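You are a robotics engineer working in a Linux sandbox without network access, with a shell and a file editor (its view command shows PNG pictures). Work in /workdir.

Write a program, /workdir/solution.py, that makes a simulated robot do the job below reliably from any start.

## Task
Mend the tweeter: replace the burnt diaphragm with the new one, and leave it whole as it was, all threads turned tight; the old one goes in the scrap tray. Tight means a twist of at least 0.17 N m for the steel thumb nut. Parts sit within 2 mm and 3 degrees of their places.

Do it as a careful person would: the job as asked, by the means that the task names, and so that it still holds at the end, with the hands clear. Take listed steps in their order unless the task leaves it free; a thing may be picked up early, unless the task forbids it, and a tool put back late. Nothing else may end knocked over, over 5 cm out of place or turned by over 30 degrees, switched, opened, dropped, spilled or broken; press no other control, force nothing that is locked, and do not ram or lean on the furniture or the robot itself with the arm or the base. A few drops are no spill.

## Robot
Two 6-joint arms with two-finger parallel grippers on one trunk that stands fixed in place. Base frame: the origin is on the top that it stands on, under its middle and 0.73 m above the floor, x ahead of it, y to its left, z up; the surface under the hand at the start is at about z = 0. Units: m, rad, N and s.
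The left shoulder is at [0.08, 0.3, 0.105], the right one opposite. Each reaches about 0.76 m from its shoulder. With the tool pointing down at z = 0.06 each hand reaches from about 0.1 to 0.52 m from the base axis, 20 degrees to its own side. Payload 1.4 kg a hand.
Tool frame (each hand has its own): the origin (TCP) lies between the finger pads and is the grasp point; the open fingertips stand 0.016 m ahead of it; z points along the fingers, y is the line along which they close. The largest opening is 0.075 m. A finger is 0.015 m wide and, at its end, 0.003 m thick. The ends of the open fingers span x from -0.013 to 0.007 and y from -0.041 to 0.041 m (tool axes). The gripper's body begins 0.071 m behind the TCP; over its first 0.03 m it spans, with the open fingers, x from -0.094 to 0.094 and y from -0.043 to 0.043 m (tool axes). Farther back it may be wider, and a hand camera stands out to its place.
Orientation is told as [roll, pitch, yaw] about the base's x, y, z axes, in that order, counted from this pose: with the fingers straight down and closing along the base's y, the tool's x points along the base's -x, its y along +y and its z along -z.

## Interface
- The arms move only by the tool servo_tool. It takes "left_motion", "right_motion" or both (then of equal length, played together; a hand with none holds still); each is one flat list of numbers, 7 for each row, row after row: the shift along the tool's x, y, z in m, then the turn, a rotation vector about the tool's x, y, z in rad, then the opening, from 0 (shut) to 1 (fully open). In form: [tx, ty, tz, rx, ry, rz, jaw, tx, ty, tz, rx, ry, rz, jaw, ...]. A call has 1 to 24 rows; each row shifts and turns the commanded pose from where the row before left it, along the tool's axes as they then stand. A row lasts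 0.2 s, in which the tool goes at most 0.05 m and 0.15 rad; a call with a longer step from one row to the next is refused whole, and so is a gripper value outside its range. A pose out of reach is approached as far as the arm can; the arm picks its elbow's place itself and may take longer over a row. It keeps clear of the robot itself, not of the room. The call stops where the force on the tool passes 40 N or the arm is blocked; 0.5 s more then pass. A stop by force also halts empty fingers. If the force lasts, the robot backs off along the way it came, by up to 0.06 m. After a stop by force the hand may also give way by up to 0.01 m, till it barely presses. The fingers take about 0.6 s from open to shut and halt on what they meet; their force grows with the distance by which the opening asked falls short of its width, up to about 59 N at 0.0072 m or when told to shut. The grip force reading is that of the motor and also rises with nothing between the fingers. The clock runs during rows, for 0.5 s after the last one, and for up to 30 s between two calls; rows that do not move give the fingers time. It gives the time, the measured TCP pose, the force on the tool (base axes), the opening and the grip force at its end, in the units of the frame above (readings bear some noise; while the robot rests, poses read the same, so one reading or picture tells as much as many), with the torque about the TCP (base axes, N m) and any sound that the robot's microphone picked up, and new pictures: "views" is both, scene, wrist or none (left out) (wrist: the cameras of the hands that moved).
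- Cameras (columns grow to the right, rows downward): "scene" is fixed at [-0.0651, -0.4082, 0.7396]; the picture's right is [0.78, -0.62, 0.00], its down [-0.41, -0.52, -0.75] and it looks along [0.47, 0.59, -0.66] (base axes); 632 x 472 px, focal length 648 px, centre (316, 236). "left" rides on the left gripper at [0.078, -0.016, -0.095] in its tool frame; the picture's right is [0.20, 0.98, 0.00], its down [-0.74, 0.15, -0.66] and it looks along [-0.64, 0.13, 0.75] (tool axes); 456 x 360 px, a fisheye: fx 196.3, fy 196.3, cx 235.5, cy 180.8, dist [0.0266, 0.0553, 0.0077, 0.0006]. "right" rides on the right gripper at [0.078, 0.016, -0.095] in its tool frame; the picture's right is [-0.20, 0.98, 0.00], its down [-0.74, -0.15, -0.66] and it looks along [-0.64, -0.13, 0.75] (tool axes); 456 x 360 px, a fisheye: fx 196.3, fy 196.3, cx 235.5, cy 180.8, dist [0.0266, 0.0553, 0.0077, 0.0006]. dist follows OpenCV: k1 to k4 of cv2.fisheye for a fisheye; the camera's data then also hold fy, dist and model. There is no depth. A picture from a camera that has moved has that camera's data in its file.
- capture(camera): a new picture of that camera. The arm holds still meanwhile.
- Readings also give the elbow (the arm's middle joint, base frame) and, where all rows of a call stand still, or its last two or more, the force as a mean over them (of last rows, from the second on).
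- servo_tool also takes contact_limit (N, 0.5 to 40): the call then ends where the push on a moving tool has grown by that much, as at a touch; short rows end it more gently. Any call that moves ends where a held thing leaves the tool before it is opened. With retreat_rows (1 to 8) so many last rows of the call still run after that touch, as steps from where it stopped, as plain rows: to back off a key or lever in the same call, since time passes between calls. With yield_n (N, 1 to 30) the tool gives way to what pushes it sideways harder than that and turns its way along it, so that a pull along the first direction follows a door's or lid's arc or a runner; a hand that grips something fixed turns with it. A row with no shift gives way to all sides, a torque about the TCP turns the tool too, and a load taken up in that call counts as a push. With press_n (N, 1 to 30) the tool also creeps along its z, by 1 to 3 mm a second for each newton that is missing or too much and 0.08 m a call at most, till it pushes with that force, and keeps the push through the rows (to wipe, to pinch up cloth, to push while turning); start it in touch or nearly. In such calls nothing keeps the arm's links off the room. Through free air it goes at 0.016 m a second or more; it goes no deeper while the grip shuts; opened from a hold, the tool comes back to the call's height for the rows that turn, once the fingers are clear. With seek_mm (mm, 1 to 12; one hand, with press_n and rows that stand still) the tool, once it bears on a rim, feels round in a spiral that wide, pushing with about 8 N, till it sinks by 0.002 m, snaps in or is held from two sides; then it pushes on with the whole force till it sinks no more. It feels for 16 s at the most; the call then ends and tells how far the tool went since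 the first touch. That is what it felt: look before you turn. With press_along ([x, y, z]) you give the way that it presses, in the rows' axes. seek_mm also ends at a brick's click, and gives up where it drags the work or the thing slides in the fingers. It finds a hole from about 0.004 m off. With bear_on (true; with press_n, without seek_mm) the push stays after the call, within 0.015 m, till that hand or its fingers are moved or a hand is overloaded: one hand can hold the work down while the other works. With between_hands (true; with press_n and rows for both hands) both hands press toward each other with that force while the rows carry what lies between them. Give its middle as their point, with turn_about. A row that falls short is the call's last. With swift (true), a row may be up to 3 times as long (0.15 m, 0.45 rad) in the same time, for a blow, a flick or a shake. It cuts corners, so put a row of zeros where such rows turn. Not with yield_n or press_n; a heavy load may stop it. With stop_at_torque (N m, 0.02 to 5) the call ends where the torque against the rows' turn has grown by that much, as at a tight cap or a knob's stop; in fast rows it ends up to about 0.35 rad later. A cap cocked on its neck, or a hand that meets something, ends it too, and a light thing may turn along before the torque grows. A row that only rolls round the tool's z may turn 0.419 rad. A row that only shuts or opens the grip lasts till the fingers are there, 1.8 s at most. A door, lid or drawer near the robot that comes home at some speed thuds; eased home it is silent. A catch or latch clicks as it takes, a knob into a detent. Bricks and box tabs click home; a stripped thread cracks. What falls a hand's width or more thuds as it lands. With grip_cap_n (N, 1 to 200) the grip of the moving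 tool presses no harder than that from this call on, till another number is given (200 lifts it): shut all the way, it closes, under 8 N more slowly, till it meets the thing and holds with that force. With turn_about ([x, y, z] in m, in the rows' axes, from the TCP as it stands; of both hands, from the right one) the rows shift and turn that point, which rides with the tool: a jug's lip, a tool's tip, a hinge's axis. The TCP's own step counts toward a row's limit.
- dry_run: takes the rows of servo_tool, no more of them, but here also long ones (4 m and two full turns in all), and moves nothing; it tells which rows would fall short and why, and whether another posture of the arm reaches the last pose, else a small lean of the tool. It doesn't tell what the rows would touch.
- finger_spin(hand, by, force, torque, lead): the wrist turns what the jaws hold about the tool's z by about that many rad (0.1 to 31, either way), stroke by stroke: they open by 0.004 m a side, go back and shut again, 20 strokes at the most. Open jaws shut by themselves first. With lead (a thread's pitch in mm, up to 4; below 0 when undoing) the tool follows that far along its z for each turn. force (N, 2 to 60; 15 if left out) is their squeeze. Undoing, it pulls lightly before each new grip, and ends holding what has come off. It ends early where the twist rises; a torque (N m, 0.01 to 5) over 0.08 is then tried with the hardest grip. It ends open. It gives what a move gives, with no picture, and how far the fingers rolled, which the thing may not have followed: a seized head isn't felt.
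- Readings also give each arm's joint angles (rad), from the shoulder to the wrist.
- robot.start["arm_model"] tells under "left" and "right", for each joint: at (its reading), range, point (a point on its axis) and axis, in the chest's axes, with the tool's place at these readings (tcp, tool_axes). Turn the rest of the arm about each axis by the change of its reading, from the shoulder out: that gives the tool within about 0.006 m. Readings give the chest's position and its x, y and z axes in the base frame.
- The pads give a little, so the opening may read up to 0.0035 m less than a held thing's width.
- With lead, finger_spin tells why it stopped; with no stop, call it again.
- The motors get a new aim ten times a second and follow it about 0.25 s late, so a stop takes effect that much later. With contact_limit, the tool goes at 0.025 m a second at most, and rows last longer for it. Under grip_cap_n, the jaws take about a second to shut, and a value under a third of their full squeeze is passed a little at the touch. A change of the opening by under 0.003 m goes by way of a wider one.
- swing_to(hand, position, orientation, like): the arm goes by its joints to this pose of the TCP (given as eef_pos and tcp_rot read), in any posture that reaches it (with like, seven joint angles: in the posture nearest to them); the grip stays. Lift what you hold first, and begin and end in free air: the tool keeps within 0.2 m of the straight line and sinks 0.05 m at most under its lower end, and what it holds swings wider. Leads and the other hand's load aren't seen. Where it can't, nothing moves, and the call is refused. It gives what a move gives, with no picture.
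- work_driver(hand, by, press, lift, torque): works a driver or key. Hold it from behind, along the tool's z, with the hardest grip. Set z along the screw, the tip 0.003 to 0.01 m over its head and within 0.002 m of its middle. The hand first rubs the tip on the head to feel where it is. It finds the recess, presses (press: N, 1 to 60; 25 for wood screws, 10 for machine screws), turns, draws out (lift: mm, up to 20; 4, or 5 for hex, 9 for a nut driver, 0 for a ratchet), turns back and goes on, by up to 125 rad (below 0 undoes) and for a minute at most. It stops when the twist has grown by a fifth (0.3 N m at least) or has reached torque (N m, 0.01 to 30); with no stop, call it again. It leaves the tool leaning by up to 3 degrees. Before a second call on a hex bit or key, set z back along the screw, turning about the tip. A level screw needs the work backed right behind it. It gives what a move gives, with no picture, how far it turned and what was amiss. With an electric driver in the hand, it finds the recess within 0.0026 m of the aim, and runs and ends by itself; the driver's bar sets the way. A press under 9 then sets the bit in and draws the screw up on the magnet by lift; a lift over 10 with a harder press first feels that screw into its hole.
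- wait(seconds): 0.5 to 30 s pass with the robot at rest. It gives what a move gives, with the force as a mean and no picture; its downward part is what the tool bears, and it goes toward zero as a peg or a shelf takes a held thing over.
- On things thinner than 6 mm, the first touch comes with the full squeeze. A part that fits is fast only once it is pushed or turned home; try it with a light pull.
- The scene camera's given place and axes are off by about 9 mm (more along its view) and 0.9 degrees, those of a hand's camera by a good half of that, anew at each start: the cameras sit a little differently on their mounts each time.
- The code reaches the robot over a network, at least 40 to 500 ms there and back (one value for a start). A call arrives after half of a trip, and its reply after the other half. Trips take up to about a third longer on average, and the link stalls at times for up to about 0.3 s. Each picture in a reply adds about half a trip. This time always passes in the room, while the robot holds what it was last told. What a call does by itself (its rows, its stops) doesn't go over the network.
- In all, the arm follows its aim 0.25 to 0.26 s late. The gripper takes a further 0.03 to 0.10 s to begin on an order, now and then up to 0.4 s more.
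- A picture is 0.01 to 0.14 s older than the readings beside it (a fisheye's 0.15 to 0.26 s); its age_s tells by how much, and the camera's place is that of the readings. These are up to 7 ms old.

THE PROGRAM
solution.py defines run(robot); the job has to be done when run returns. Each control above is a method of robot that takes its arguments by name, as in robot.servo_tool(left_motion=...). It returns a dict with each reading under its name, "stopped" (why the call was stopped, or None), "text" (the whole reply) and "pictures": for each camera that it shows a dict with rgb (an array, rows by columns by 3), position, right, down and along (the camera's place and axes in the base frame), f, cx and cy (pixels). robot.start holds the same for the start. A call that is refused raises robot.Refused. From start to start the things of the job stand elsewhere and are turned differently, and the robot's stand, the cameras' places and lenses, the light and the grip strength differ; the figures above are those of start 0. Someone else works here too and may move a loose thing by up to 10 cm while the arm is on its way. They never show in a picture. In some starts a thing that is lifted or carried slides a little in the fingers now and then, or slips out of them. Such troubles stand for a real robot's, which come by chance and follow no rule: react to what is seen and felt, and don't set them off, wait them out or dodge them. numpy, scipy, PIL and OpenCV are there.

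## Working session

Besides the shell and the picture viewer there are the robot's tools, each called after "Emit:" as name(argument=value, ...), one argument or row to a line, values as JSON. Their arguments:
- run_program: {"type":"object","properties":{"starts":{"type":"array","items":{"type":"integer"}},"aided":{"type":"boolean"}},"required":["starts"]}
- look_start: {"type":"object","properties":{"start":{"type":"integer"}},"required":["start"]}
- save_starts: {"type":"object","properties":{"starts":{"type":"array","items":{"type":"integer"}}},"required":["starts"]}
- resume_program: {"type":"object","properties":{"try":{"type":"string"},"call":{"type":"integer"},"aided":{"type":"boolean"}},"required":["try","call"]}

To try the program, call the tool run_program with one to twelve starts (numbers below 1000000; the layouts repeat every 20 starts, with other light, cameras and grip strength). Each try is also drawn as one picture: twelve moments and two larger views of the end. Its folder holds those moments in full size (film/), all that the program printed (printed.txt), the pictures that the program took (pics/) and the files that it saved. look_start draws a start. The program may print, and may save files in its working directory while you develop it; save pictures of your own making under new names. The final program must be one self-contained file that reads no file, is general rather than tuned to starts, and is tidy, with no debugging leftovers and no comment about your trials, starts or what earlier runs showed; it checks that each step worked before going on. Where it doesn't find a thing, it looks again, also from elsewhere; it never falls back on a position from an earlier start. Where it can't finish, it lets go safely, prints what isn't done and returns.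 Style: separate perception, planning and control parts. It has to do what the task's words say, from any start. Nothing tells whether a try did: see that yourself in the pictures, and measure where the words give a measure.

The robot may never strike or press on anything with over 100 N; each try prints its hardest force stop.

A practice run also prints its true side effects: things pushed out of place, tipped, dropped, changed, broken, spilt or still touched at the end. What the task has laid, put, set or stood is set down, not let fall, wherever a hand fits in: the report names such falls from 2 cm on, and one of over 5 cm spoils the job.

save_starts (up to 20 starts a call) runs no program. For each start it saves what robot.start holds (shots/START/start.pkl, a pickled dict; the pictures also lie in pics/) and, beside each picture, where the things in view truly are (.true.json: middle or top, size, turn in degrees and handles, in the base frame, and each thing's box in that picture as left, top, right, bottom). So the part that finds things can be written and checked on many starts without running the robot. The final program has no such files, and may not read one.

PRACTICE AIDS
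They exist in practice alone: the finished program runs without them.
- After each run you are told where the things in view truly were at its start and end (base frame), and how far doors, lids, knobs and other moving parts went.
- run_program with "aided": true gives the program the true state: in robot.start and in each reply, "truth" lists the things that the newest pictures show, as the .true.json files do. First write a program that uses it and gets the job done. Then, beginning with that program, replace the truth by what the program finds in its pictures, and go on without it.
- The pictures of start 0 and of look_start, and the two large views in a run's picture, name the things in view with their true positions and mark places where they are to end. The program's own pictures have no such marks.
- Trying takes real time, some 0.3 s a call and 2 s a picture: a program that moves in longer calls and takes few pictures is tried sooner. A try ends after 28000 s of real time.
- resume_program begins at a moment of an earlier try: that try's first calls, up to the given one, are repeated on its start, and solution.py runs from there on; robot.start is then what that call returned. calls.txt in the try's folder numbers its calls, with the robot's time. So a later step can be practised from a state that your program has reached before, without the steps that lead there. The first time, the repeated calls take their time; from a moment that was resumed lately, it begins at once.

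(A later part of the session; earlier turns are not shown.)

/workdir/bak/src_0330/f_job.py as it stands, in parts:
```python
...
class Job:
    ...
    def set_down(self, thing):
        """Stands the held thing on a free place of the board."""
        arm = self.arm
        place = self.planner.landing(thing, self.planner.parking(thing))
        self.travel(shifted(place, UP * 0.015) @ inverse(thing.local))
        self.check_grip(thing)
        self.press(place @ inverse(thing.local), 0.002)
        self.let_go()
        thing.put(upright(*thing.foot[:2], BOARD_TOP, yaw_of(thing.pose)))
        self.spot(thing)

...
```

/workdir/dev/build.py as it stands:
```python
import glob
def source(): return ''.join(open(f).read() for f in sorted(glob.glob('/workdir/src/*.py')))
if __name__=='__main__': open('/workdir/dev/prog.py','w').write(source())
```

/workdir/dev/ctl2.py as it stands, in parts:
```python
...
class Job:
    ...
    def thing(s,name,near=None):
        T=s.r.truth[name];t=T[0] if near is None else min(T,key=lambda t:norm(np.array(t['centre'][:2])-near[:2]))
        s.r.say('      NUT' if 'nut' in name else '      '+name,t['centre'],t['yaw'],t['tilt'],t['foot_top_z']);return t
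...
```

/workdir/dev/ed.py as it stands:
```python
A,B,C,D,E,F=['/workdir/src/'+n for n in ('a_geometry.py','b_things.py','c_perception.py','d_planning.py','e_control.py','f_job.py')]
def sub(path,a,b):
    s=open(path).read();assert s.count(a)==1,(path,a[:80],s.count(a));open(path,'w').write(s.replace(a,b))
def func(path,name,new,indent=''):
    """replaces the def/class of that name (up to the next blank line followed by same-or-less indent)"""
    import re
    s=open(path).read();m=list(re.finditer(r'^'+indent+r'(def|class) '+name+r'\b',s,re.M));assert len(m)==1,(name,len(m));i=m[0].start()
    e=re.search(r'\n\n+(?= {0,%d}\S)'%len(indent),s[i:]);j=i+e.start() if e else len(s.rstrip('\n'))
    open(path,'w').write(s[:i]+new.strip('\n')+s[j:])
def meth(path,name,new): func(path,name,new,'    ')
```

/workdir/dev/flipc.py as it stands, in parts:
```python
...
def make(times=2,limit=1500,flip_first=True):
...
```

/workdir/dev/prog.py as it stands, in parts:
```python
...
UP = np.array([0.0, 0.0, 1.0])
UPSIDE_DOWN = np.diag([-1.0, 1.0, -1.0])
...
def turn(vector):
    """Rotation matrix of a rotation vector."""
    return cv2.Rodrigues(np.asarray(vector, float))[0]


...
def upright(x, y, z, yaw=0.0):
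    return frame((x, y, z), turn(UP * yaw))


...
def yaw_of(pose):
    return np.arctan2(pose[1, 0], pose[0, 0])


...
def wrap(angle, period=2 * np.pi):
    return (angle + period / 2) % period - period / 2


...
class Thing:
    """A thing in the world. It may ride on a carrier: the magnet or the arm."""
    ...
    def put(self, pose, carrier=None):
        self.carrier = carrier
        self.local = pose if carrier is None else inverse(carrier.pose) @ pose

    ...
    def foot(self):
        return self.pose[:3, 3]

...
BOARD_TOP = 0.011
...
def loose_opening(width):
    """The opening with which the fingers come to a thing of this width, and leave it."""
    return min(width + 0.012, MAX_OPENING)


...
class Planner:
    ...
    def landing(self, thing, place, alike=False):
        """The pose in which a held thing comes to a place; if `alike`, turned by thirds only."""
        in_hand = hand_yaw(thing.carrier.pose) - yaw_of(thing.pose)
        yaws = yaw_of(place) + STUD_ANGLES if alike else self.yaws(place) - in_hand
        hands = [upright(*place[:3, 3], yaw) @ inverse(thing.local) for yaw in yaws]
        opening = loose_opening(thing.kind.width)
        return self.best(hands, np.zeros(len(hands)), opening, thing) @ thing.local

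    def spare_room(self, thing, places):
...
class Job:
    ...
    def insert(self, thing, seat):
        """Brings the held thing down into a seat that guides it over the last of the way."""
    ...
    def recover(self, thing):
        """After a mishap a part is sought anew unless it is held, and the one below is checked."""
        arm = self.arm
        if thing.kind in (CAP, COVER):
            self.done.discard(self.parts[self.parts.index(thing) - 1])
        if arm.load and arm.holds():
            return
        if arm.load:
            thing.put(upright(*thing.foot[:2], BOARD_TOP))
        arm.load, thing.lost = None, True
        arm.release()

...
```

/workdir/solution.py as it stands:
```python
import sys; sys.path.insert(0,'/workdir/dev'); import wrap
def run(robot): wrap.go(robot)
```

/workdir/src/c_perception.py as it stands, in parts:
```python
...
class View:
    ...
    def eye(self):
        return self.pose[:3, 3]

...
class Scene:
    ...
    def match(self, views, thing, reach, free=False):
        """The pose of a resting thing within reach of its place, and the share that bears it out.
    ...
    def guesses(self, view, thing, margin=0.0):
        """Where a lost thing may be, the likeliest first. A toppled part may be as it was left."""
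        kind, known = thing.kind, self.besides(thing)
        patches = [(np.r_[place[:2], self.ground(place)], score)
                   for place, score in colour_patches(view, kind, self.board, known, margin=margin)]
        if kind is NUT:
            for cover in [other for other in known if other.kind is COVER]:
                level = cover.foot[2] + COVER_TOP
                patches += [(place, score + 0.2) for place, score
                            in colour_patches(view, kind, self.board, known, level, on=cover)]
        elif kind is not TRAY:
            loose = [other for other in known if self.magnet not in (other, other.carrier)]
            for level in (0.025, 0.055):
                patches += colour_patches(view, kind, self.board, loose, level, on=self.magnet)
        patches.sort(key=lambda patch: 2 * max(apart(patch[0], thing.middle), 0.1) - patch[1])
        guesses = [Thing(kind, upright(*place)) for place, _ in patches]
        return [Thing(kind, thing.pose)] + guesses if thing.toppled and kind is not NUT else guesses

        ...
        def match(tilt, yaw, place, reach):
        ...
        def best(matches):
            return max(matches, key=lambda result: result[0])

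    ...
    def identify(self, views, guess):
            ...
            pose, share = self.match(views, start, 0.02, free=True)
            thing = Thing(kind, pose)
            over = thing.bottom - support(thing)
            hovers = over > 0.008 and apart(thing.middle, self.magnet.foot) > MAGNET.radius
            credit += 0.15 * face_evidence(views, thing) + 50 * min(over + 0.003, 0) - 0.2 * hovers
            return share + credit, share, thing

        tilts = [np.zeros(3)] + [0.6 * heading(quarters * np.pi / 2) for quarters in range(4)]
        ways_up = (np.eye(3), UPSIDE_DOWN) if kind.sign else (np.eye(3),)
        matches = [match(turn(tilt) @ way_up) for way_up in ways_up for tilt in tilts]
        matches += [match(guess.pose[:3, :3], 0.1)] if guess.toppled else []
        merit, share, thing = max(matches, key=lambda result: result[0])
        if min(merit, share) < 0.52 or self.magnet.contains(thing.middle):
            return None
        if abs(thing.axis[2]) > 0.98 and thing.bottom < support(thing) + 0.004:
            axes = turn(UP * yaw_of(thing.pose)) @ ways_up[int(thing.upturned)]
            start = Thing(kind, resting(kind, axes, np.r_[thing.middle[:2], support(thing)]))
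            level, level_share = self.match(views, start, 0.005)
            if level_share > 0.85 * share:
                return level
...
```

Emit:
run_program(
  starts=[109,115,116,117,118,119,120,121,122,123,124,125],
  aided=true,
)

```text
start 109: the program ran to its end; ended at 799 s after 399 calls; force stops 0; side effects: none; picture: runs/025_start109/film.png
truly, at the start (base frame, m): new diaphragm middle [0.33, 0.186, 0.02], turned 95.0 degrees; rear cover middle [0.367, 0.065, 0.069], turned -90.0 degrees; steel thumb nut middle [0.41, 0.065, 0.089], turned -90.0 degrees; steel thumb nut middle [0.346, 0.102, 0.089], turned -90.0 degrees; steel thumb nut middle [0.346, 0.028, 0.089], turned -90.0 degrees; scrap tray top [0.387, -0.145, 0.015], turned -90.0 degrees; scrap tray middle [0.387, -0.145, 0.023], turned -90.0 degrees; horn tweeter magnet middle [0.367, 0.065, 0.049], turned -90.0 degrees; repair board middle [0.357, 0.065, 0.006], turned -90.0 degrees; flight case left latch middle [0.488, -0.617, -0.015], turned to 0.0 degrees (shut 0.0, open 70.0); tweeter leaflet middle [0.653, 0.0, 0.133], turned -92.0 degrees; cable reeler crank middle [0.306, 0.68, 0.312], turned to 0.0 degrees (shut 0.0, open 360.0)
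truly, at the end (base frame, m): rear cover middle [0.368, 0.065, 0.069], turned -90.0 degrees; steel thumb nut middle [0.41, 0.065, 0.089], turned -107.0 degrees; steel thumb nut middle [0.346, 0.102, 0.089], turned 112.0 degrees; steel thumb nut middle [0.345, 0.028, 0.089], turned 97.0 degrees; burnt diaphragm middle [0.39, -0.15, 0.024], turned -121.0 degrees; scrap tray top [0.387, -0.145, 0.015], turned -90.0 degrees; horn tweeter magnet middle [0.367, 0.065, 0.049], turned -90.0 degrees; repair board middle [0.357, 0.065, 0.006], turned -90.0 degrees; scrap tray middle [0.387, -0.145, 0.023], turned -90.0 degrees; flight case left latch middle [0.488, -0.617, -0.015], turned to 0.0 degrees (shut 0.0, open 70.0)
truly, parts that move: flight case left latch turns from 0 (shut) to 70 (open) degrees: 0 at the start, 0 to 0 on the way, 0 at the end; cable reeler crank turns from 0 (shut) to 360 (open) degrees: 0 at the start, 0 to 0 on the way, 0 at the end
new diaphragm: it has slid in the fingers
The tweeter is mended.

start 115: the program ran to its end; ended at 841 s after 435 calls; force stops 0; side effects: none; picture: runs/025_start115/film.png
truly, at the start (base frame, m): new diaphragm middle [0.451, 0.207, 0.02], turned 40.0 degrees; rear cover middle [0.367, 0.065, 0.069], turned -90.0 degrees; steel thumb nut middle [0.41, 0.065, 0.089], turned -90.0 degrees; steel thumb nut middle [0.346, 0.102, 0.089], turned -90.0 degrees; steel thumb nut middle [0.346, 0.028, 0.089], turned -90.0 degrees; scrap tray top [0.387, -0.145, 0.015], turned -90.0 degrees; scrap tray middle [0.387, -0.145, 0.023], turned -90.0 degrees; horn tweeter magnet middle [0.367, 0.065, 0.049], turned -90.0 degrees; repair board middle [0.357, 0.065, 0.006], turned -90.0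 degrees; tweeter leaflet middle [0.649, 0.035, 0.133], turned -88.0 degrees; flight case left latch middle [0.488, -0.617, -0.015], turned to 0.0 degrees (shut 0.0, open 70.0)
truly, at the end (base frame, m): rear cover middle [0.367, 0.065, 0.069], turned -90.0 degrees; steel thumb nut middle [0.41, 0.065, 0.089], turned -107.0 degrees; steel thumb nut middle [0.346, 0.102, 0.089], turned -73.0 degrees; steel thumb nut middle [0.346, 0.028, 0.089], turned -170.0 degrees; burnt diaphragm middle [0.385, -0.145, 0.024], turned -120.0 degrees; scrap tray top [0.387, -0.145, 0.015], turned -90.0 degrees; horn tweeter magnet middle [0.367, 0.065, 0.049], turned -90.0 degrees; repair board middle [0.357, 0.065, 0.006], turned -90.0 degrees; scrap tray middle [0.387, -0.145, 0.023], turned -90.0 degrees; flight case left latch middle [0.488, -0.617, -0.015], turned to 0.0 degrees (shut 0.0, open 70.0); tweeter leaflet middle [0.649, 0.035, 0.133], turned -88.0 degrees
truly, parts that move: flight case left latch turns from 0 (shut) to 70 (open) degrees: 0 at the start, 0 to 0 on the way, 0 at the end
The tweeter is mended.

start 116: the program ran to its end; ended at 984 s after 473 calls; force stops 0; side effects: none; picture: runs/025_start116/film.png
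truly, at the start (base frame, m): new diaphragm middle [0.313, 0.242, 0.02], turned 100.0 degrees; rear cover middle [0.367, 0.065, 0.069], turned -90.0 degrees; steel thumb nut middle [0.41, 0.065, 0.089], turned -90.0 degrees; steel thumb nut middle [0.346, 0.102, 0.089], turned -90.0 degrees; steel thumb nut middle [0.346, 0.028, 0.089], turned -90.0 degrees; scrap tray top [0.387, -0.145, 0.015], turned -90.0 degrees; scrap tray middle [0.387, -0.145, 0.023], turned -90.0 degrees; horn tweeter magnet middle [0.367, 0.065, 0.049], turned -90.0 degrees; repair board middle [0.357, 0.065, 0.006], turned -90.0 degrees; flight case left latch middle [0.488, -0.617, -0.015], turned to 0.0 degrees (shut 0.0, open 70.0); tweeter leaflet middle [0.651, 0.005, 0.133], turned -93.0 degrees; cable reeler crank middle [0.306, 0.68, 0.312], turned to 0.0 degrees (shut 0.0, open 360.0)
truly, at the end (base frame, m): rear cover middle [0.367, 0.065, 0.069], turned -91.0 degrees; steel thumb nut middle [0.41, 0.065, 0.089], turned -139.0 degrees; steel thumb nut middle [0.346, 0.102, 0.089], turned -106.0 degrees; steel thumb nut middle [0.345, 0.028, 0.089], turned -115.0 degrees; burnt diaphragm middle [0.382, -0.15, 0.024], turned -121.0 degrees; scrap tray top [0.387, -0.145, 0.015], turned -90.0 degrees; horn tweeter magnet middle [0.367, 0.065, 0.049], turned -90.0 degrees; repair board middle [0.357, 0.065, 0.006], turned -90.0 degrees; scrap tray middle [0.387, -0.145, 0.023], turned -90.0 degrees; flight case left latch middle [0.488, -0.617, -0.015], turned to 0.0 degrees (shut 0.0, open 70.0); tweeter leaflet middle [0.651, 0.005, 0.133], turned -93.0 degrees
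truly, parts that move: flight case left latch turns from 0 (shut) to 70 (open) degrees: 0 at the start, 0 to 0 on the way, 0 at the end; cable reeler crank turns from 0 (shut) to 360 (open) degrees: 0 at the start, 0 to 0 on the way, 0 at the end
damper cap: it has slid in the fingers
rear cover: it slipped from the fingers
thumb nut: the thumb nut is not where it was
The tweeter is mended.

start 117: the program ran to its end; ended at 835 s after 381 calls; force stops 0; side effects: none; picture: runs/025_start117/film.png
truly, at the start (base frame, m): new diaphragm middle [0.264, 0.211, 0.02], turned -96.0 degrees; rear cover middle [0.367, 0.065, 0.069], turned -90.0 degrees; steel thumb nut middle [0.41, 0.065, 0.089], turned -90.0 degrees; steel thumb nut middle [0.346, 0.102, 0.089], turned -90.0 degrees; steel thumb nut middle [0.346, 0.028, 0.089], turned -90.0 degrees; scrap tray top [0.387, -0.145, 0.015], turned -90.0 degrees; scrap tray middle [0.387, -0.145, 0.023], turned -90.0 degrees; horn tweeter magnet middle [0.367, 0.065, 0.049], turned -90.0 degrees; repair board middle [0.357, 0.065, 0.006], turned -90.0 degrees; tweeter leaflet middle [0.639, 0.062, 0.133], turned -91.0 degrees; flight case left latch middle [0.488, -0.617, -0.015], turned to 0.0 degrees (shut 0.0, open 70.0); cable reeler crank middle [0.306, 0.68, 0.312], turned to 0.0 degrees (shut 0.0, open 360.0)
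truly, at the end (base frame, m): rear cover middle [0.367, 0.065, 0.069], turned -91.0 degrees; steel thumb nut middle [0.41, 0.065, 0.089], turned -166.0 degrees; steel thumb nut middle [0.346, 0.102, 0.089], turned 153.0 degrees; steel thumb nut middle [0.346, 0.028, 0.089], turned -86.0 degrees; burnt diaphragm middle [0.386, -0.145, 0.024], turned -119.0 degrees; scrap tray top [0.387, -0.145, 0.015], turned -90.0 degrees; horn tweeter magnet middle [0.367, 0.065, 0.049], turned -90.0 degrees; scrap tray middle [0.387, -0.145, 0.023], turned -90.0 degrees; repair board middle [0.357, 0.065, 0.006], turned -90.0 degrees; flight case left latch middle [0.488, -0.617, -0.015], turned to 0.0 degrees (shut 0.0, open 70.0); tweeter leaflet middle [0.639, 0.062, 0.133], turned -91.0 degrees
truly, parts that move: flight case left latch turns from 0 (shut) to 70 (open) degrees: 0 at the start, 0 to 0 on the way, 0 at the end; cable reeler crank turns from 0 (shut) to 360 (open) degrees: 0 at the start, 0 to 0 on the way, 0 at the end
The tweeter is mended.

start 118: the program ran to its end; ended at 776 s after 394 calls; force stops 0; side effects: none; picture: runs/025_start118/film.png
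truly, at the start (base frame, m): new diaphragm middle [0.248, 0.304, 0.02], turned -129.0 degrees; rear cover middle [0.317, 0.065, 0.069], turned -90.0 degrees; steel thumb nut middle [0.36, 0.065, 0.089], turned -90.0 degrees; steel thumb nut middle [0.296, 0.102, 0.089], turned -90.0 degrees; steel thumb nut middle [0.296, 0.028, 0.089], turned -90.0 degrees; scrap tray top [0.337, -0.145, 0.015], turned -90.0 degrees; scrap tray middle [0.337, -0.145, 0.023], turned -90.0 degrees; horn tweeter magnet middle [0.317, 0.065, 0.049], turned -90.0 degrees; repair board middle [0.307, 0.065, 0.006], turned -90.0 degrees; tweeter leaflet middle [0.596, 0.036, 0.133], turned -91.0 degrees; flight case left latch middle [0.438, -0.617, -0.015], turned to 0.0 degrees (shut 0.0, open 70.0)
truly, at the end (base frame, m): rear cover middle [0.318, 0.065, 0.069], turned -90.0 degrees; steel thumb nut middle [0.361, 0.065, 0.089], turned -81.0 degrees; steel thumb nut middle [0.296, 0.102, 0.089], turned -93.0 degrees; steel thumb nut middle [0.296, 0.028, 0.089], turned -113.0 degrees; burnt diaphragm middle [0.337, -0.148, 0.024], turned -121.0 degrees; scrap tray top [0.337, -0.145, 0.015], turned -90.0 degrees; horn tweeter magnet middle [0.318, 0.065, 0.049], turned -90.0 degrees; repair board middle [0.307, 0.065, 0.006], turned -90.0 degrees; scrap tray middle [0.337, -0.145, 0.023], turned -90.0 degrees; flight case left latch middle [0.438, -0.617, -0.015], turned to 0.0 degrees (shut 0.0, open 70.0); tweeter leaflet middle [0.596, 0.036, 0.133], turned -91.0 degrees
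truly, parts that move: flight case left latch turns from 0 (shut) to 70 (open) degrees: 0 at the start, 0 to 0 on the way, 0 at the end; cable reeler crank turns from 0 (shut) to 360 (open) degrees: 0 at the start, 0 to 0 on the way, 0 at the end
The tweeter is mended.

start 119: the program ran to its end; ended at 758 s after 394 calls; force stops 0; side effects: none; picture: runs/025_start119/film.png
truly, at the start (base frame, m): new diaphragm middle [0.428, 0.21, 0.02], turned 93.0 degrees; rear cover middle [0.367, 0.065, 0.069], turned -90.0 degrees; steel thumb nut middle [0.41, 0.065, 0.089], turned -90.0 degrees; steel thumb nut middle [0.346, 0.102, 0.089], turned -90.0 degrees; steel thumb nut middle [0.346, 0.028, 0.089], turned -90.0 degrees; scrap tray top [0.387, -0.145, 0.015], turned -90.0 degrees; scrap tray middle [0.387, -0.145, 0.023], turned -90.0 degrees; horn tweeter magnet middle [0.367, 0.065, 0.049], turned -90.0 degrees; repair board middle [0.357, 0.065, 0.006], turned -90.0 degrees; tweeter leaflet middle [0.639, 0.048, 0.133], turned -90.0 degrees; flight case left latch middle [0.488, -0.617, -0.015], turned to 0.0 degrees (shut 0.0, open 70.0); cable reeler crank middle [0.306, 0.68, 0.312], turned to 0.0 degrees (shut 0.0, open 360.0)
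truly, at the end (base frame, m): rear cover middle [0.368, 0.066, 0.069], turned -91.0 degrees; steel thumb nut middle [0.41, 0.065, 0.089], turned -110.0 degrees; steel thumb nut middle [0.346, 0.102, 0.089], turned 129.0 degrees; steel thumb nut middle [0.346, 0.028, 0.089], turned -145.0 degrees; burnt diaphragm middle [0.39, -0.146, 0.024], turned -120.0 degrees; scrap tray top [0.387, -0.145, 0.015], turned -90.0 degrees; horn tweeter magnet middle [0.367, 0.065, 0.049], turned -90.0 degrees; repair board middle [0.357, 0.065, 0.006], turned -90.0 degrees; scrap tray middle [0.387, -0.145, 0.023], turned -90.0 degrees; flight case left latch middle [0.488, -0.617, -0.015], turned to 0.0 degrees (shut 0.0, open 70.0); tweeter leaflet middle [0.639, 0.048, 0.133], turned -90.0 degrees
truly, parts that move: flight case left latch turns from 0 (shut) to 70 (open) degrees: 0 at the start, 0 to 0 on the way, 0 at the end; cable reeler crank turns from 0 (shut) to 360 (open) degrees: 0 at the start, 0 to 0 on the way, 0 at the end
The tweeter is mended.

start 120: the program ran to its end; ended at 828 s after 404 calls; force stops 0; side effects: none; picture: runs/025_start120/film.png
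truly, at the start (base frame, m): new diaphragm middle [0.337, 0.199, 0.02], turned 57.0 degrees; rear cover middle [0.367, 0.065, 0.069], turned -90.0 degrees; steel thumb nut middle [0.41, 0.065, 0.089], turned -90.0 degrees; steel thumb nut middle [0.346, 0.102, 0.089], turned -90.0 degrees; steel thumb nut middle [0.346, 0.028, 0.089], turned -90.0 degrees; scrap tray top [0.387, -0.145, 0.015], turned -90.0 degrees; scrap tray middle [0.387, -0.145, 0.023], turned -90.0 degrees; horn tweeter magnet middle [0.367, 0.065, 0.049], turned -90.0 degrees; repair board middle [0.357, 0.065, 0.006], turned -90.0 degrees; tweeter leaflet middle [0.643, 0.049, 0.133], turned -91.0 degrees; flight case left latch middle [0.488, -0.617, -0.015], turned to 0.0 degrees (shut 0.0, open 70.0); cable reeler crank middle [0.306, 0.68, 0.312], turned to 0.0 degrees (shut 0.0, open 360.0)
truly, at the end (base frame, m): rear cover middle [0.367, 0.065, 0.069], turned 29.0 degrees; steel thumb nut middle [0.41, 0.065, 0.089], turned 162.0 degrees; steel thumb nut middle [0.346, 0.102, 0.089], turned 131.0 degrees; steel thumb nut middle [0.346, 0.028, 0.089], turned -84.0 degrees; burnt diaphragm middle [0.387, -0.145, 0.024], turned -121.0 degrees; scrap tray top [0.387, -0.145, 0.015], turned -90.0 degrees; scrap tray middle [0.387, -0.145, 0.023], turned -90.0 degrees; horn tweeter magnet middle [0.367, 0.065, 0.049], turned -90.0 degrees; repair board middle [0.357, 0.065, 0.006], turned -90.0 degrees; flight case left latch middle [0.488, -0.617, -0.015], turned to 0.0 degrees (shut 0.0, open 70.0)
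truly, parts that move: flight case left latch turns from 0 (shut) to 70 (open) degrees: 0 at the start, 0 to 0 on the way, 0 at the end; cable reeler crank turns from 0 (shut) to 360 (open) degrees: 0 at the start, 0 to 0 on the way, 0 at the end
rear cover: it slipped from the fingers
The tweeter is mended.

start 121: the program ran to its end; ended at 741 s after 391 calls; force stops 0; side effects: none; picture: runs/025_start121/film.png
truly, at the start (base frame, m): new diaphragm middle [0.389, 0.327, 0.02], turned 105.0 degrees; rear cover middle [0.367, 0.065, 0.069], turned -90.0 degrees; steel thumb nut middle [0.41, 0.065, 0.089], turned -90.0 degrees; steel thumb nut middle [0.346, 0.102, 0.089], turned -90.0 degrees; steel thumb nut middle [0.346, 0.028, 0.089], turned -90.0 degrees; scrap tray top [0.387, -0.145, 0.015], turned -90.0 degrees; scrap tray middle [0.387, -0.145, 0.023], turned -90.0 degrees; horn tweeter magnet middle [0.367, 0.065, 0.049], turned -90.0 degrees; repair board middle [0.357, 0.065, 0.006], turned -90.0 degrees; tweeter leaflet middle [0.65, 0.06, 0.133], turned -93.0 degrees; flight case left latch middle [0.488, -0.617, -0.015], turned to 0.0 degrees (shut 0.0, open 70.0)
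truly, at the end (base frame, m): rear cover middle [0.367, 0.065, 0.069], turned -90.0 degrees; steel thumb nut middle [0.41, 0.065, 0.089], turned -160.0 degrees; steel thumb nut middle [0.346, 0.102, 0.089], turned 163.0 degrees; steel thumb nut middle [0.346, 0.028, 0.089], turned -114.0 degrees; burnt diaphragm middle [0.39, -0.147, 0.024], turned -90.0 degrees; scrap tray top [0.387, -0.145, 0.015], turned -90.0 degrees; horn tweeter magnet middle [0.367, 0.065, 0.049], turned -90.0 degrees; repair board middle [0.357, 0.065, 0.006], turned -90.0 degrees; scrap tray middle [0.387, -0.145, 0.023], turned -90.0 degrees; flight case left latch middle [0.488, -0.617, -0.015], turned to 0.0 degrees (shut 0.0, open 70.0); tweeter leaflet middle [0.65, 0.06, 0.133], turned -93.0 degrees
truly, parts that move: flight case left latch turns from 0 (shut) to 70 (open) degrees: 0 at the start, 0 to 0 on the way, 0 at the end
The tweeter is mended.

start 122: the program ran to its end; ended at 787 s after 393 calls; force stops 0; side effects: none; picture: runs/025_start122/film.png
truly, at the start (base frame, m): new diaphragm middle [0.379, 0.266, 0.02], turned -56.0 degrees; rear cover middle [0.367, 0.065, 0.069], turned -90.0 degrees; steel thumb nut middle [0.41, 0.065, 0.089], turned -90.0 degrees; steel thumb nut middle [0.346, 0.102, 0.089], turned -90.0 degrees; steel thumb nut middle [0.346, 0.028, 0.089], turned -90.0 degrees; scrap tray top [0.387, -0.145, 0.015], turned -90.0 degrees; scrap tray middle [0.387, -0.145, 0.023], turned -90.0 degrees; horn tweeter magnet middle [0.367, 0.065, 0.049], turned -90.0 degrees; repair board middle [0.357, 0.065, 0.006], turned -90.0 degrees; tweeter leaflet middle [0.636, 0.164, 0.133], turned -91.0 degrees; flight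 case left latch middle [0.488, -0.617, -0.015], turned to 0.0 degrees (shut 0.0, open 70.0); cable reeler crank middle [0.306, 0.68, 0.312], turned to 0.0 degrees (shut 0.0, open 360.0)
truly, at the end (base frame, m): rear cover middle [0.368, 0.064, 0.069], turned -91.0 degrees; steel thumb nut middle [0.411, 0.065, 0.089], turned -108.0 degrees; steel thumb nut middle [0.346, 0.102, 0.089], turned 178.0 degrees; steel thumb nut middle [0.346, 0.028, 0.089], turned 130.0 degrees; burnt diaphragm middle [0.392, -0.149, 0.024], turned -104.0 degrees; scrap tray top [0.387, -0.145, 0.015], turned -90.0 degrees; horn tweeter magnet middle [0.368, 0.065, 0.049], turned -90.0 degrees; repair board middle [0.357, 0.065, 0.006], turned -90.0 degrees; scrap tray middle [0.387, -0.145, 0.023], turned -90.0 degrees; flight case left latch middle [0.488, -0.617, -0.015], turned to 0.0 degrees (shut 0.0, open 70.0); tweeter leaflet middle [0.636, 0.164, 0.133], turned -91.0 degrees
truly, parts that move: flight case left latch turns from 0 (shut) to 70 (open) degrees: 0 at the start, 0 to 0 on the way, 0 at the end; cable reeler crank turns from 0 (shut) to 360 (open) degrees: 0 at the start, 0 to 0 on the way, 0 at the end
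The tweeter is mended.

start 123: the program ran to its end; ended at 766 s after 407 calls; force stops 0; side effects: none; picture: runs/025_start123/film.png
truly, at the start (base frame, m): new diaphragm middle [0.323, 0.304, 0.02], turned -152.0 degrees; rear cover middle [0.367, 0.065, 0.069], turned -90.0 degrees; steel thumb nut middle [0.41, 0.065, 0.089], turned -90.0 degrees; steel thumb nut middle [0.346, 0.102, 0.089], turned -90.0 degrees; steel thumb nut middle [0.346, 0.028, 0.089], turned -90.0 degrees; scrap tray top [0.387, -0.145, 0.015], turned -90.0 degrees; scrap tray middle [0.387, -0.145, 0.023], turned -90.0 degrees; horn tweeter magnet middle [0.367, 0.065, 0.049], turned -90.0 degrees; repair board middle [0.357, 0.065, 0.006], turned -90.0 degrees; flight case left latch middle [0.488, -0.617, -0.015], turned to 0.0 degrees (shut 0.0, open 70.0); tweeter leaflet middle [0.65, 0.032, 0.133], turned -86.0 degrees
truly, at the end (base frame, m): rear cover middle [0.367, 0.065, 0.069], turned -91.0 degrees; steel thumb nut middle [0.41, 0.065, 0.089], turned -111.0 degrees; steel thumb nut middle [0.346, 0.102, 0.089], turned 104.0 degrees; steel thumb nut middle [0.346, 0.028, 0.089], turned -178.0 degrees; burnt diaphragm middle [0.39, -0.147, 0.024], turned -120.0 degrees; scrap tray top [0.387, -0.145, 0.015], turned -90.0 degrees; horn tweeter magnet middle [0.367, 0.065, 0.049], turned -90.0 degrees; repair board middle [0.357, 0.065, 0.006], turned -90.0 degrees; scrap tray middle [0.387, -0.145, 0.023], turned -90.0 degrees; flight case left latch middle [0.488, -0.617, -0.015], turned to 0.0 degrees (shut 0.0, open 70.0); tweeter leaflet middle [0.65, 0.032, 0.133], turned -86.0 degrees
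truly, parts that move: flight case left latch turns from 0 (shut) to 70 (open) degrees: 0 at the start, 0 to 0 on the way, 0 at the end; cable reeler crank turns from 0 (shut) to 360 (open) degrees: 0 at the start, 0 to 0 on the way, 0 at the end
The tweeter is mended.

start 124: the program ran to its end; ended at 806 s after 402 calls; force stops 0; side effects: none; picture: runs/025_start124/film.png
truly, at the start (base frame, m): new diaphragm middle [0.289, 0.307, 0.02], turned 58.0 degrees; rear cover middle [0.367, 0.065, 0.069], turned -90.0 degrees; steel thumb nut middle [0.41, 0.065, 0.089], turned -90.0 degrees; steel thumb nut middle [0.346, 0.102, 0.089], turned -90.0 degrees; steel thumb nut middle [0.346, 0.028, 0.089], turned -90.0 degrees; scrap tray top [0.387, -0.145, 0.015], turned -90.0 degrees; scrap tray middle [0.387, -0.145, 0.023], turned -90.0 degrees; horn tweeter magnet middle [0.367, 0.065, 0.049], turned -90.0 degrees; repair board middle [0.357, 0.065, 0.006], turned -90.0 degrees; tweeter leaflet middle [0.648, 0.067, 0.133], turned -88.0 degrees; flight case left latch middle [0.488, -0.617, -0.015], turned to 0.0 degrees (shut 0.0, open 70.0)
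truly, at the end (base frame, m): rear cover middle [0.366, 0.064, 0.069], turned -90.0 degrees; steel thumb nut middle [0.41, 0.065, 0.089], turned 164.0 degrees; steel thumb nut middle [0.346, 0.102, 0.089], turned 162.0 degrees; steel thumb nut middle [0.345, 0.028, 0.089], turned 101.0 degrees; burnt diaphragm middle [0.383, -0.145, 0.024], turned -105.0 degrees; scrap tray top [0.387, -0.145, 0.015], turned -90.0 degrees; horn tweeter magnet middle [0.367, 0.065, 0.049], turned -90.0 degrees; repair board middle [0.357, 0.065, 0.006], turned -90.0 degrees; scrap tray middle [0.387, -0.145, 0.023], turned -90.0 degrees; flight case left latch middle [0.488, -0.617, -0.015], turned to 0.0 degrees (shut 0.0, open 70.0); tweeter leaflet middle [0.648, 0.067, 0.133], turned -88.0 degrees
truly, parts that move: flight case left latch turns from 0 (shut) to 70 (open) degrees: 0 at the start, 0 to 0 on the way, 0 at the end; cable reeler crank turns from 0 (shut) to 360 (open) degrees: 0 at the start, 0 to 0 on the way, 0 at the end
The tweeter is mended.

start 125: the program ran to its end; ended at 821 s after 451 calls; force stops 0; side effects: none; picture: runs/025_start125/film.png
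truly, at the start (base frame, m): new diaphragm middle [0.444, 0.229, 0.02], turned -90.0 degrees; rear cover middle [0.367, 0.065, 0.069], turned -90.0 degrees; steel thumb nut middle [0.41, 0.065, 0.089], turned -90.0 degrees; steel thumb nut middle [0.346, 0.102, 0.089], turned -90.0 degrees; steel thumb nut middle [0.346, 0.028, 0.089], turned -90.0 degrees; scrap tray top [0.387, -0.145, 0.015], turned -90.0 degrees; scrap tray middle [0.387, -0.145, 0.023], turned -90.0 degrees; horn tweeter magnet middle [0.367, 0.065, 0.049], turned -90.0 degrees; repair board middle [0.357, 0.065, 0.006], turned -90.0 degrees; tweeter leaflet middle [0.653, 0.088, 0.133], turned -94.0 degrees; flight case left latch middle [0.488, -0.617, -0.015], turned to 0.0 degrees (shut 0.0, open 70.0); cable reeler crank middle [0.306, 0.68, 0.312], turned to 0.0 degrees (shut 0.0, open 360.0)
truly, at the end (base frame, m): rear cover middle [0.367, 0.065, 0.069], turned -91.0 degrees; steel thumb nut middle [0.41, 0.065, 0.089], turned 163.0 degrees; steel thumb nut middle [0.346, 0.102, 0.089], turned -162.0 degrees; steel thumb nut middle [0.346, 0.028, 0.089], turned -145.0 degrees; burnt diaphragm middle [0.388, -0.148, 0.024], turned -121.0 degrees; scrap tray top [0.387, -0.145, 0.015], turned -90.0 degrees; horn tweeter magnet middle [0.367, 0.065, 0.049], turned -90.0 degrees; scrap tray middle [0.387, -0.145, 0.023], turned -90.0 degrees; repair board middle [0.357, 0.065, 0.006], turned -90.0 degrees; flight case left latch middle [0.488, -0.617, -0.015], turned to 0.0 degrees (shut 0.0, open 70.0); tweeter leaflet middle [0.653, 0.088, 0.133], turned -94.0 degrees
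truly, parts that move: flight case left latch turns from 0 (shut) to 70 (open) degrees: 0 at the start, 0 to 0 on the way, 0 at the end; cable reeler crank turns from 0 (shut) to 360 (open) degrees: 0 at the start, 0 to 0 on the way, 0 at the end
rear cover: it has slid in the fingers
rear cover: it has slid in the fingers
thumb nut: the thumb nut is not where it was
The tweeter is mended.
```

```bash
cd /workdir; cp bak/solution_024.py solution.py; timeout 560 python3 dev/audit.py 025 | cut -c1-260
```

```text
start109 dia[0.0,0.0,7.0,0] cov[1.0,0.0,20.0,0] cap[0.0,0.0,16.0,0] | -/3/3:34 22/3:36 17/3:33 g59 desc 0 2 2 3 1 1 1 wig 0 rec 0 #399 t799 cpu21
start115 dia[0.0,0.0,7.0,0] cov[0.0,0.0,20.0,0] cap[0.0,0.0,16.0,0] | -/3/3:34 22/3:37 22/3:36 g43 desc 2 2 3 2 2 1 wig 2 rec 0 #435 t841 cpu21
start116 dia[0.0,0.0,7.0,0] cov[0.0,0.0,20.0,0] cap[-1.0,0.0,16.0,0] | 23/3:33 23/3:35 22/3:39 g52 desc 2 0 0 2 0 0 3 0 1 2 1 wig 1 rec 0 #473 t984 cpu37
start117 dia[0.0,0.0,7.0,0] cov[0.0,0.0,20.0,0] cap[0.0,0.0,16.0,0] | 20/3:35 20/4:33 19/3:34 g53 desc 2 2 3 2 2 1 wig 1 rec 0 #381 t835 cpu20
start118 dia[0.0,-1.0,7.0,0] cov[0.0,0.0,20.0,0] cap[1.0,-1.0,16.0,0] | 20/3:34 20/5:34 20/3:35 g53 desc 2 2 3 2 2 2 wig 3 rec 0 #394 t776 cpu21
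start119 dia[0.0,-1.0,7.0,0] cov[1.0,1.0,20.0,0] cap[0.0,0.0,16.0,0] | 20/3:32 20/3:33 21/3:33 g57 desc 2 2 4 2 3 1 wig 0 rec 0 #394 t758 cpu21
start120 dia[0.0,-1.0,7.0,0] cov[0.0,0.0,20.0,0] cap[0.0,-1.0,16.0,0] | -/8/3:35 19/3:34 20/3:37 g57 desc 2 2 3 1 2 1 wig 0 rec 0 #404 t828 cpu24
start121 dia[0.0,0.0,7.0,0] cov[0.0,0.0,20.0,0] cap[0.0,0.0,16.0,0] | 21/3:36 23/3:36 23/3:35 g46 desc 2 3 3 1 1 2 wig 0 rec 0 #391 t741 cpu21
start122 dia[0.0,0.0,7.0,0] cov[0.0,-1.0,20.0,0] cap[0.0,-1.0,16.0,0] | 23/3:34 21/3:30 21/3:37 g52 desc 2 2 3 2 1 2 wig 0 rec 0 #393 t787 cpu20
start123 dia[0.0,-1.0,7.0,0] cov[0.0,0.0,20.0,0] cap[0.0,-1.0,16.0,0] | 21/3:32 19/3:31 -/4:30 g52 desc 2 2 3 2 2 3 wig 0 rec 0 #407 t766 cpu21
start124 dia[0.0,-1.0,7.0,0] cov[-1.0,-1.0,20.0,0] cap[-1.0,-1.0,16.0,0] | 23/3:33 23/3:33 22/3:35 g44 desc 2 3 3 2 3 1 wig 0 rec 0 #402 t806 cpu20
start125 dia[0.0,0.0,7.0,0] cov[0.0,0.0,20.0,0] cap[1.0,0.0,16.0,0] | 17/3:35 23/3:36 21/3:34 g56 desc 2 2 0 0 0 0 3 2 0 2 1 wig 0 rec 0 #451 t821 cpu26
```

```bash
cd /workdir; for s in 116 120 125 109; do echo "--- $s"; grep -n -B3 -A6 '^!!' runs/025_start$s/sum.txt | grep -v "descend\|mended\|stroke\|WEAK" | cut -d- -f2- | sed 's/ diaphragm//;s/damper //;s/rear //;s/thumb //' | cut -c1-120 | head -28; done
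```

```text
--- 116
#216 loc cap 1.00 d[-0.7 -0.6] e[-0.7 -0.1 0.4] z11
#217 taken o0.0545 g25.8 yaw-1.04 lean0.11 e[-1.1 0.1 0.6] z20
#219 held 1.00 d[-1.1 0.9 -1.8|-0.1 1.8 0.0] e[-0.7 -0.2 0.0] z100 TILT2
71:!! #219 cap: it has slid in the fingers 
#221 held 1.00 d[-0.1 -0.4 0.1|-0.4 -0.5 -0.0] e[-1.3 0.5 1.2] z29
#222 press -0.1 0.6 3.7 e[-0.6 1.3 1.5] z13
#225 loc cap 0.98 d[0.4 -1.4] e[-0.2 0.9 -0.0] z11
== #225 t460 put_in new at 357 83 47
-
#265 loc cover 1.04 d[0.0 1.0] e[-0.5 0.8 0.2] z11 dy0.2
#266 taken o0.0291 g51.6 yaw-0.24 lean0.23 e[-0.2 0.1 0.7] z18 dy0.1
#267 STOP stopped in row 8 (left hand): the held thing left the tool; the commanded pose is now the measured one
103:!! #267 cover: it slipped from the fingers 
#273 ident cover guess 424 229 11 1.10 axis -0.00 0.00 1.00 e[0.3 0.4 -0.5] z11 dy-0.5
== #273 t524 put_in cap at 357 84 59
#275 loc cap 1.00 d[-0.9 0.1] e[0.1 0.1 -0.1] z59
#275 sits True e[1.0 0.0 -0.3] z59
== #275 t531 put_in cover at 423 228 11
#277 loc cover 0.96 d[-0.2 0.2] e[0.1 0.6 -0.2] z11 dy-0.3
-
== #302 t568 screw_on nut at 244 37 11
#304 loc nut 0.00 NONE e[2.0 62.9 -0.6] z11
126:!! #304 nut: the thumb nut is not where it was 
#310 ident nut guess 369 48 76 0.03 NONE e[81.1 60.9 64.4] z11
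#314 ident nut guess 345 145 76 0.22 NONE e[98.3 14.5 64.4] z11
#318 ident nut guess 370 121 76 0.02 NONE e[122.4 -9.5 64.4] z11
#324 ident nut guess 239 -60 11 0.69 axis 0.00 0.00 1.00 e[-0.1 0.4 -0.6] z11
== #324 t622 screw_on nut at 242 -61 11
--- 120
#112 loc nut 0.85 d[1.4 -0.5] e[0.0 -0.6 -0.6] z11
== #112 t298 put_aside cover at 389 49 47
#128 STOP stopped in row 4 (left hand): the held thing left the tool; the commanded pose is now the measured one
29:!! #128 cover: it slipped from the fingers 
#134 ident cover guess 405 52 25 1.11 axis 0.00 0.00 1.00 e[0.7 -0.2 0.4] z47 dy-0.1
== #134 t330 put_aside cover at 388 48 47
#136 loc cover 1.19 d[0.3 0.1] e[1.0 -0.0 0.5] z47 dy0.1
-
#403 gauge 0.91 d[0.0 0.2 0.0] e[-0.6 -0.0 -0.6] z76 yaw-84
#403 sits True e[-0.6 -0.2 -0.6] z76 yaw-84
END #404 t828 cpu24
--- 125
#231 loc cover 1.10 d[-0.2 -0.0] e[-0.4 0.7 -0.1] z11 dy0.3
#232 taken o0.0286 g59.0 yaw-0.04 lean0.23 e[-0.0 0.3 0.6] z16 dy0.3
#234 held 0.80 d[0.2 -0.3 -4.9|-0.5 -0.1 0.1] e[0.0 0.3 -0.6] z103 dy0.3
77:!! #234 cover: it has slid in the fingers 
#236 held 0.76 d[0.1 -0.1 -0.7|-0.2 -0.5 0.0] e[0.0 1.0 0.2] z24 dy0.3
#237 press -2.3 0.3 -0.4 e[-0.4 1.6 -0.4] z11 dy0.3
#240 loc cover 0.88 d[-0.1 -0.6] e[-0.5 1.1 0.1] z11 dy-0.2
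== #240 t423 put_in cap at 369 40 59
#242 loc cap 1.00 d[0.5 0.1] e[-0.5 0.1 -0.1] z59
#242 sits True e[-1.0 -0.0 -0.3] z59
-
#253 loc cover 0.92 d[0.1 0.3] e[-0.4 0.6 0.1] z11 dy-0.1
#254 taken o0.0286 g59.6 yaw-0.30 lean0.23 e[-0.1 1.1 1.2] z17 dy-0.1
#256 held 0.81 d[0.2 -0.2 -3.9|-0.2 -0.2 0.5] e[-0.2 0.3 -0.1] z99 dy0.4
91:!! #256 cover: it has slid in the fingers 
#258 held 0.77 d[-0.1 -0.7 -0.3|-0.2 -0.2 0.0] e[-0.7 0.5 0.9] z23 dy0.4
#259 press -1.8 -0.3 -0.4 e[0.3 1.1 -0.4] z11 dy0.6
#262 loc cover 0.89 d[-0.1 -0.0] e[0.2 1.1 0.1] z11 dy0.2
== #262 t450 put_in cap at 369 40 59
#264 loc cap 1.00 d[0.8 -0.0] e[-0.2 0.0 -0.2] z59
#264 sits True e[-1.0 -0.0 -0.3] z59
-
#344 loc nut 0.64 d[-0.1 0.1] e[-1.4 -0.7 -0.6] z11
#348 loc nut 0.63 d[0.1 1.7] e[-1.3 1.0 -0.6] z11
#353 loc nut 0.33 NONE e[-1.3 1.0 -0.6] z11
140:!! #353 nut: the thumb nut is not where it was 
#359 ident nut guess 284 101 11 0.65 axis 0.00 0.00 1.00 e[-0.6 -0.5 -0.6] z11
== #359 t610 screw_on nut at 269 110 11
--- 109
#182 loc diaph 0.97 d[-0.4 -0.2] e[-0.1 0.4 -0.7] z11
#183 taken o0.0548 g27.8 yaw-0.10 lean0.09 e[0.7 0.2 -0.4] z21
#185 held 0.86 d[-0.0 0.5 -2.1|0.2 0.7 0.0] e[-0.3 0.0 1.0] z105
51:!! #185 new: it has slid in the fingers 
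#187 held 0.97 d[0.1 -0.5 1.2|-0.7 -1.3 -0.0] e[1.1 0.7 -0.9] z28
#188 press -0.1 -1.3 2.0 e[0.5 1.2 -2.0] z15
#191 loc diaph 1.00 d[-0.8 -0.8] e[-0.2 0.3 -0.2] z11
== #191 t392 put_in new at 337 197 11
#193 loc diaph 1.00 d[-0.1 0.1] e[-0.3 0.5 -0.3] z11
#195 loc diaph 1.00 d[0.1 -0.1] e[-0.2 0.5 -0.4] z11
-
#398 gauge 0.91 d[-0.5 0.0 0.0] e[-0.1 -0.2 -0.6] z76 yaw97
#398 sits True e[0.4 -0.2 -0.6] z76 yaw97
END #399 t799 cpu21
```

```bash
cd /workdir; cat > /tmp/e.py <<'E'
import sys; sys.path.insert(0,'/workdir/dev')
from ed import *
sub(C,"guesses = [Thing(kind, upright(*place)) for place, _ in patches]","guesses = [Thing(kind, upright(*place, yaw_of(thing.pose))) for place, _ in patches]")
sub(C,'''        ways_up = (np.eye(3), UPSIDE_DOWN) if kind.sign else (np.eye(3),)
        matches = [match(turn(tilt) @ way_up) for way_up in ways_up for tilt in tilts]
''','''        ways_up = (np.eye(3), UPSIDE_DOWN) if kind.sign else (np.eye(3),)
        turned = turn(UP * yaw_of(guess.pose))
        matches = [match(turn(tilt) @ turned @ way_up) for way_up in ways_up for tilt in tilts]
''')
sub(F,"thing.put(upright(*thing.foot[:2], BOARD_TOP))","thing.put(upright(*thing.foot[:2], BOARD_TOP, yaw_of(thing.pose)))")
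sub(D,'''        """The pose in which a held thing comes to a place; if `alike`, turned by thirds only."""
''','''        """The pose in which a held thing comes to a place.

        If `alike`, it is turned as the place is, or, where the arm needs that, by a third.
        """
''')
sub(D,'''        opening = loose_opening(thing.kind.width)
        return self.best(hands, np.zeros(len(hands)), opening, thing) @ thing.local
''','''        costs = (0, 0.3, 0.3) if alike else np.zeros(len(hands))
        return self.best(hands, costs, loose_opening(thing.kind.width), thing) @ thing.local
''')
E
python3 /tmp/e.py; python3 dev/build.py; cat dev/drops.py; cat dev/flipc.py; cat dev/flips.py
```

```text
"""Development only: lets things fall on purpose on their way, to try the recoveries.
plan(start) -> {carry: count}; carries: 0-2 nuts off, 3 cover, 4 cap, 5 burnt, 6 new, 7 cap, 8 cover, 9-11 nuts on"""
import os,numpy as np,wrap
from wrap import f
def make(plan,limit=2000,stop=lambda st:12,share=(0.15,0.95)):
  def hook(P,r,say,err):
    st=int(os.getcwd().split('start')[-1]);rng=np.random.default_rng(st);left=dict(plan(st));cur=[None];armed=[None]
    on_=P.Job.next_step
    def next_step(s):
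        due=on_(s);cur[0]=None
        if due:
            step,t=due;i=s.parts.index(t) if t in s.parts else None;n=step.__name__
            if n=='put_aside' and t.carrier is s.scene.magnet and s.parts[0] not in s.done: cur[0]={6:0,5:1,4:2,3:3,2:4}[i]
            elif n in ('scrap','put_in','screw_on'): cur[0]=5+i
            if cur[0] is not None and cur[0]>=stop(st): say('ENOUGH');raise SystemExit
        return due
    P.Job.next_step=next_step
    ot=P.Job.travel;op=P.Arm.play;on=P.Arm.note
    def note(s,rep):
        on(s,rep)
        if rep.get('clock',0)>limit: say('TIME UP');raise SystemExit
    P.Arm.note=note
    def travel(s,goal,opening=None):
        if s.arm.load and left.get(cur[0],0)>0:
            left[cur[0]]-=1;armed[0]=s.scene.magnet.foot
        return ot(s,goal,opening)
    P.Job.travel=travel
    def play(s,steps,**k):
        if armed[0] is None: return op(s,steps,**k)
        m,armed[0]=armed[0],None;t=s.load;feet=np.array([(p@t.local)[:3,3] for p,o in steps if p is not None])
        way=P.apart(feet,feet[0]);i=int(np.argmax(way>=rng.uniform(*share)*way.max()));w=min(t.kind.width+0.008,0.075);shut=steps[0][1]
        op(s,steps[:i]+[(p,w) for p,o in steps[i:i+2]]+[(None,w)]*6+[(None,shut-0.004)]*2)
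        old=[x['centre'] for x in r.truth[wrap.NAMES.get(t.kind.name,t.kind.name)]]
        r.capture(camera='scene');T=max(r.truth[wrap.NAMES.get(t.kind.name,t.kind.name)],key=lambda x:min(P.norm(np.subtract(x['centre'],o)) for o in old))
        say(f'@{r.n} DROP',t.kind.name,'from d%.0f z%.0f'%(P.apart(feet[i],m)*1000,feet[i][2]*1000),'to',f(np.subtract(T['centre'],r.truth['horn tweeter magnet'][0]['centre'])[:2],1000,0),'z%.0f'%(T['centre'][2]*1000),'tilt',T['tilt'])
    P.Arm.play=play
    run=P.run
    def guarded(robot):
        try: run(robot)
        except SystemExit: pass
    P.run=guarded
  return hook
"""Development only: turns the cover over as soon as it is off, n times, and stops when it is upright again."""
import os,numpy as np,wrap
from wrap import f
def make(times=2,limit=1500,flip_first=True):
  def hook(P,r,say,err):
    left=[times];on_=P.Job.next_step;on=P.Arm.note
    def tilt(t):
        r.capture(camera='scene');return r.truth[t.kind.name][0]['tilt']
    def flip(s,t):
        a,pl=s.arm,s.planner
        def knob(y,l): return P.hand_pose(P.carry(t.pose,P.UP*0.042),y,l)@P.frame((0.001,0,-0.009))
        H=[knob(y,l) for l in (-0.7,-0.55) for y in pl.yaws(t.pose)];h=pl.best(H,np.repeat((0,0.3),len(H)//2),0.042,t)
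        s.reach_for(t,h);a.squeeze(0.007);t.put(t.pose,a);a.load=t;a.approach(P.shifted(a.pose,P.UP*0.03))
        lean=P.hand_lean(h)+1.95;C=[];places,room=pl.free_places(t,0.03)
        for p in places[room>min(0.03,room.max()-0.01)]:
            for d in (-0.8,-0.4,0.4,0.8):
                y=pl.linkage.bearing(p)+d
                q=P.resting(t.kind,(P.hand_pose(p,y,lean)@t.local)[:3,:3],p)@P.inverse(t.local);C.append(P.shifted(q,P.UP*max(0.014-P.lowest(q),0)))
        h=pl.best(C,np.zeros(len(C)),0.075,t);s.travel(P.shifted(h,P.UP*0.02));s.press(h,0.0);a.load=None;t.put(P.upright(*t.foot[:2],0.011));a.set_fingers(0.075)
        a.approach(P.shifted(a.pose,-0.06*a.pose[:3,2]+P.UP*0.02),pace=0.03);t.lost=True;s.travel(pl.overviews()[0])
        say(f'@{r.n} FLIPPED',t.kind.name,tilt(t))
    def next_step(s):
        due=on_(s);c=s.parts[3]
        if due and due[0].__name__=='put_in' and due[1] is c and c.carrier is None:
            say(f'@{r.n} cover tilt',tilt(c))
            if not left[0]: say('ENOUGH');raise SystemExit
            left[0]-=1;say(f'@{r.n} flipping')
            return (lambda t: flip(s,t)),c
        return due
    P.Job.next_step=next_step
    def note(s,rep):
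        on(s,rep)
        if rep.get('clock',0)>limit: say('TIME UP');raise SystemExit
    P.Arm.note=note
    old=P.Arm.set_fingers
    def sf(s,o):
        old(s,o)
        if s.width in (P.COVER_WALL,P.COVER_TOP): r.capture(camera='scene');say(f'#{r.n} fingers o{s.opening} g{s.grip_force} tilt',r.truth['rear cover'][0]['tilt'],'tcp',f(s.pose[:3,3],1000,0),'lean %.2f'%P.hand_lean(s.pose))
    P.Arm.set_fingers=sf
    run=P.run
    def guarded(robot):
        try: run(robot)
        except SystemExit: pass
    P.run=guarded
  return hook
"""Development only: turns parts over before they are put in, to try the recovery."""
import os,numpy as np,wrap
from wrap import f
def make(plan,limit=2200,stop='screw_on'):
  def hook(P,r,say,err):
    st=int(os.getcwd().split('start')[-1]);left=list(plan(st));on_=P.Job.next_step;on=P.Arm.note
    def tilt(t):
        r.capture(camera='scene');return r.truth[wrap.NAMES.get(t.kind.name,t.kind.name)][0]['tilt']
    def twin(t):
        m=P.frame(P.UP*t.kind.height/2);return t.pose@m@P.frame(axes=P.UPSIDE_DOWN)@P.inverse(m)
    def flip(s,t):
        a,pl=s.arm,s.planner
        if t.kind is P.COVER:
            H=[P.tip_grip_pose(t,y,l) for l in (-0.7,-0.55) for y in pl.yaws(t.pose)];h=pl.best(H,np.repeat((0,0.3),len(H)//2),0.042,t)
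            s.reach_for(t,h);a.squeeze(0.007);t.put(t.pose,a);a.load=t;a.approach(P.shifted(a.pose,P.UP*0.03))
            lean=P.hand_lean(h)+1.95;C=[];places,room=pl.free_places(t,0.03)
            for p in places[room>min(0.03,room.max()-0.01)]:
                for d in (-0.8,0.8):
                    q=P.resting(t.kind,(P.hand_pose(p,pl.linkage.bearing(p)+d,lean)@t.local)[:3,:3],p)@P.inverse(t.local);C.append(P.shifted(q,P.UP*max(0.014-P.lowest(q),0)))
            h=pl.best(C,np.zeros(len(C)),0.075,t);s.travel(P.shifted(h,P.UP*0.02));s.press(h,0.0);a.load=None;t.put(t.pose);a.set_fingers(0.075)
            a.approach(P.shifted(a.pose,-0.06*a.pose[:3,2]+P.UP*0.02),pace=0.03);t.lost=True;s.travel(pl.overviews()[0])
        else:
            for i in range(4):
                t.put(twin(t));s.put_aside(t)
                if tilt(t)>150: break
                s.seek(t)
            t.put(P.upright(*t.middle[:2],0.011));t.lost=True
        say(f'@{r.n} FLIPPED',t.kind.name,tilt(t))
    def next_step(s):
        due=on_(s)
        if due and due[0].__name__==stop: say('ENOUGH');raise SystemExit
        if due and due[0].__name__=='put_in' and due[1].carrier is None and due[1].kind.name.split()[0] in left:
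            left.remove(due[1].kind.name.split()[0]);say(f'@{r.n} flipping',due[1].kind.name)
            return (lambda t: flip(s,t)),due[1]
        return due
    P.Job.next_step=next_step
    def note(s,rep):
        on(s,rep)
        if rep.get('clock',0)>limit: say('TIME UP');raise SystemExit
    P.Arm.note=note
    run=P.run
    def guarded(robot):
        try: run(robot)
        except SystemExit: pass
    P.run=guarded
  return hook
```

```bash
cd /workdir; cat > solution.py <<'E'
import sys; sys.path.insert(0,'/workdir/dev'); import wrap,drops
def run(robot): wrap.go(robot,hook=drops.make(lambda st:{3:1,8:1,(6 if st%2 else 7):1},1700,lambda st:9))
E
```

```text
(no output)
```

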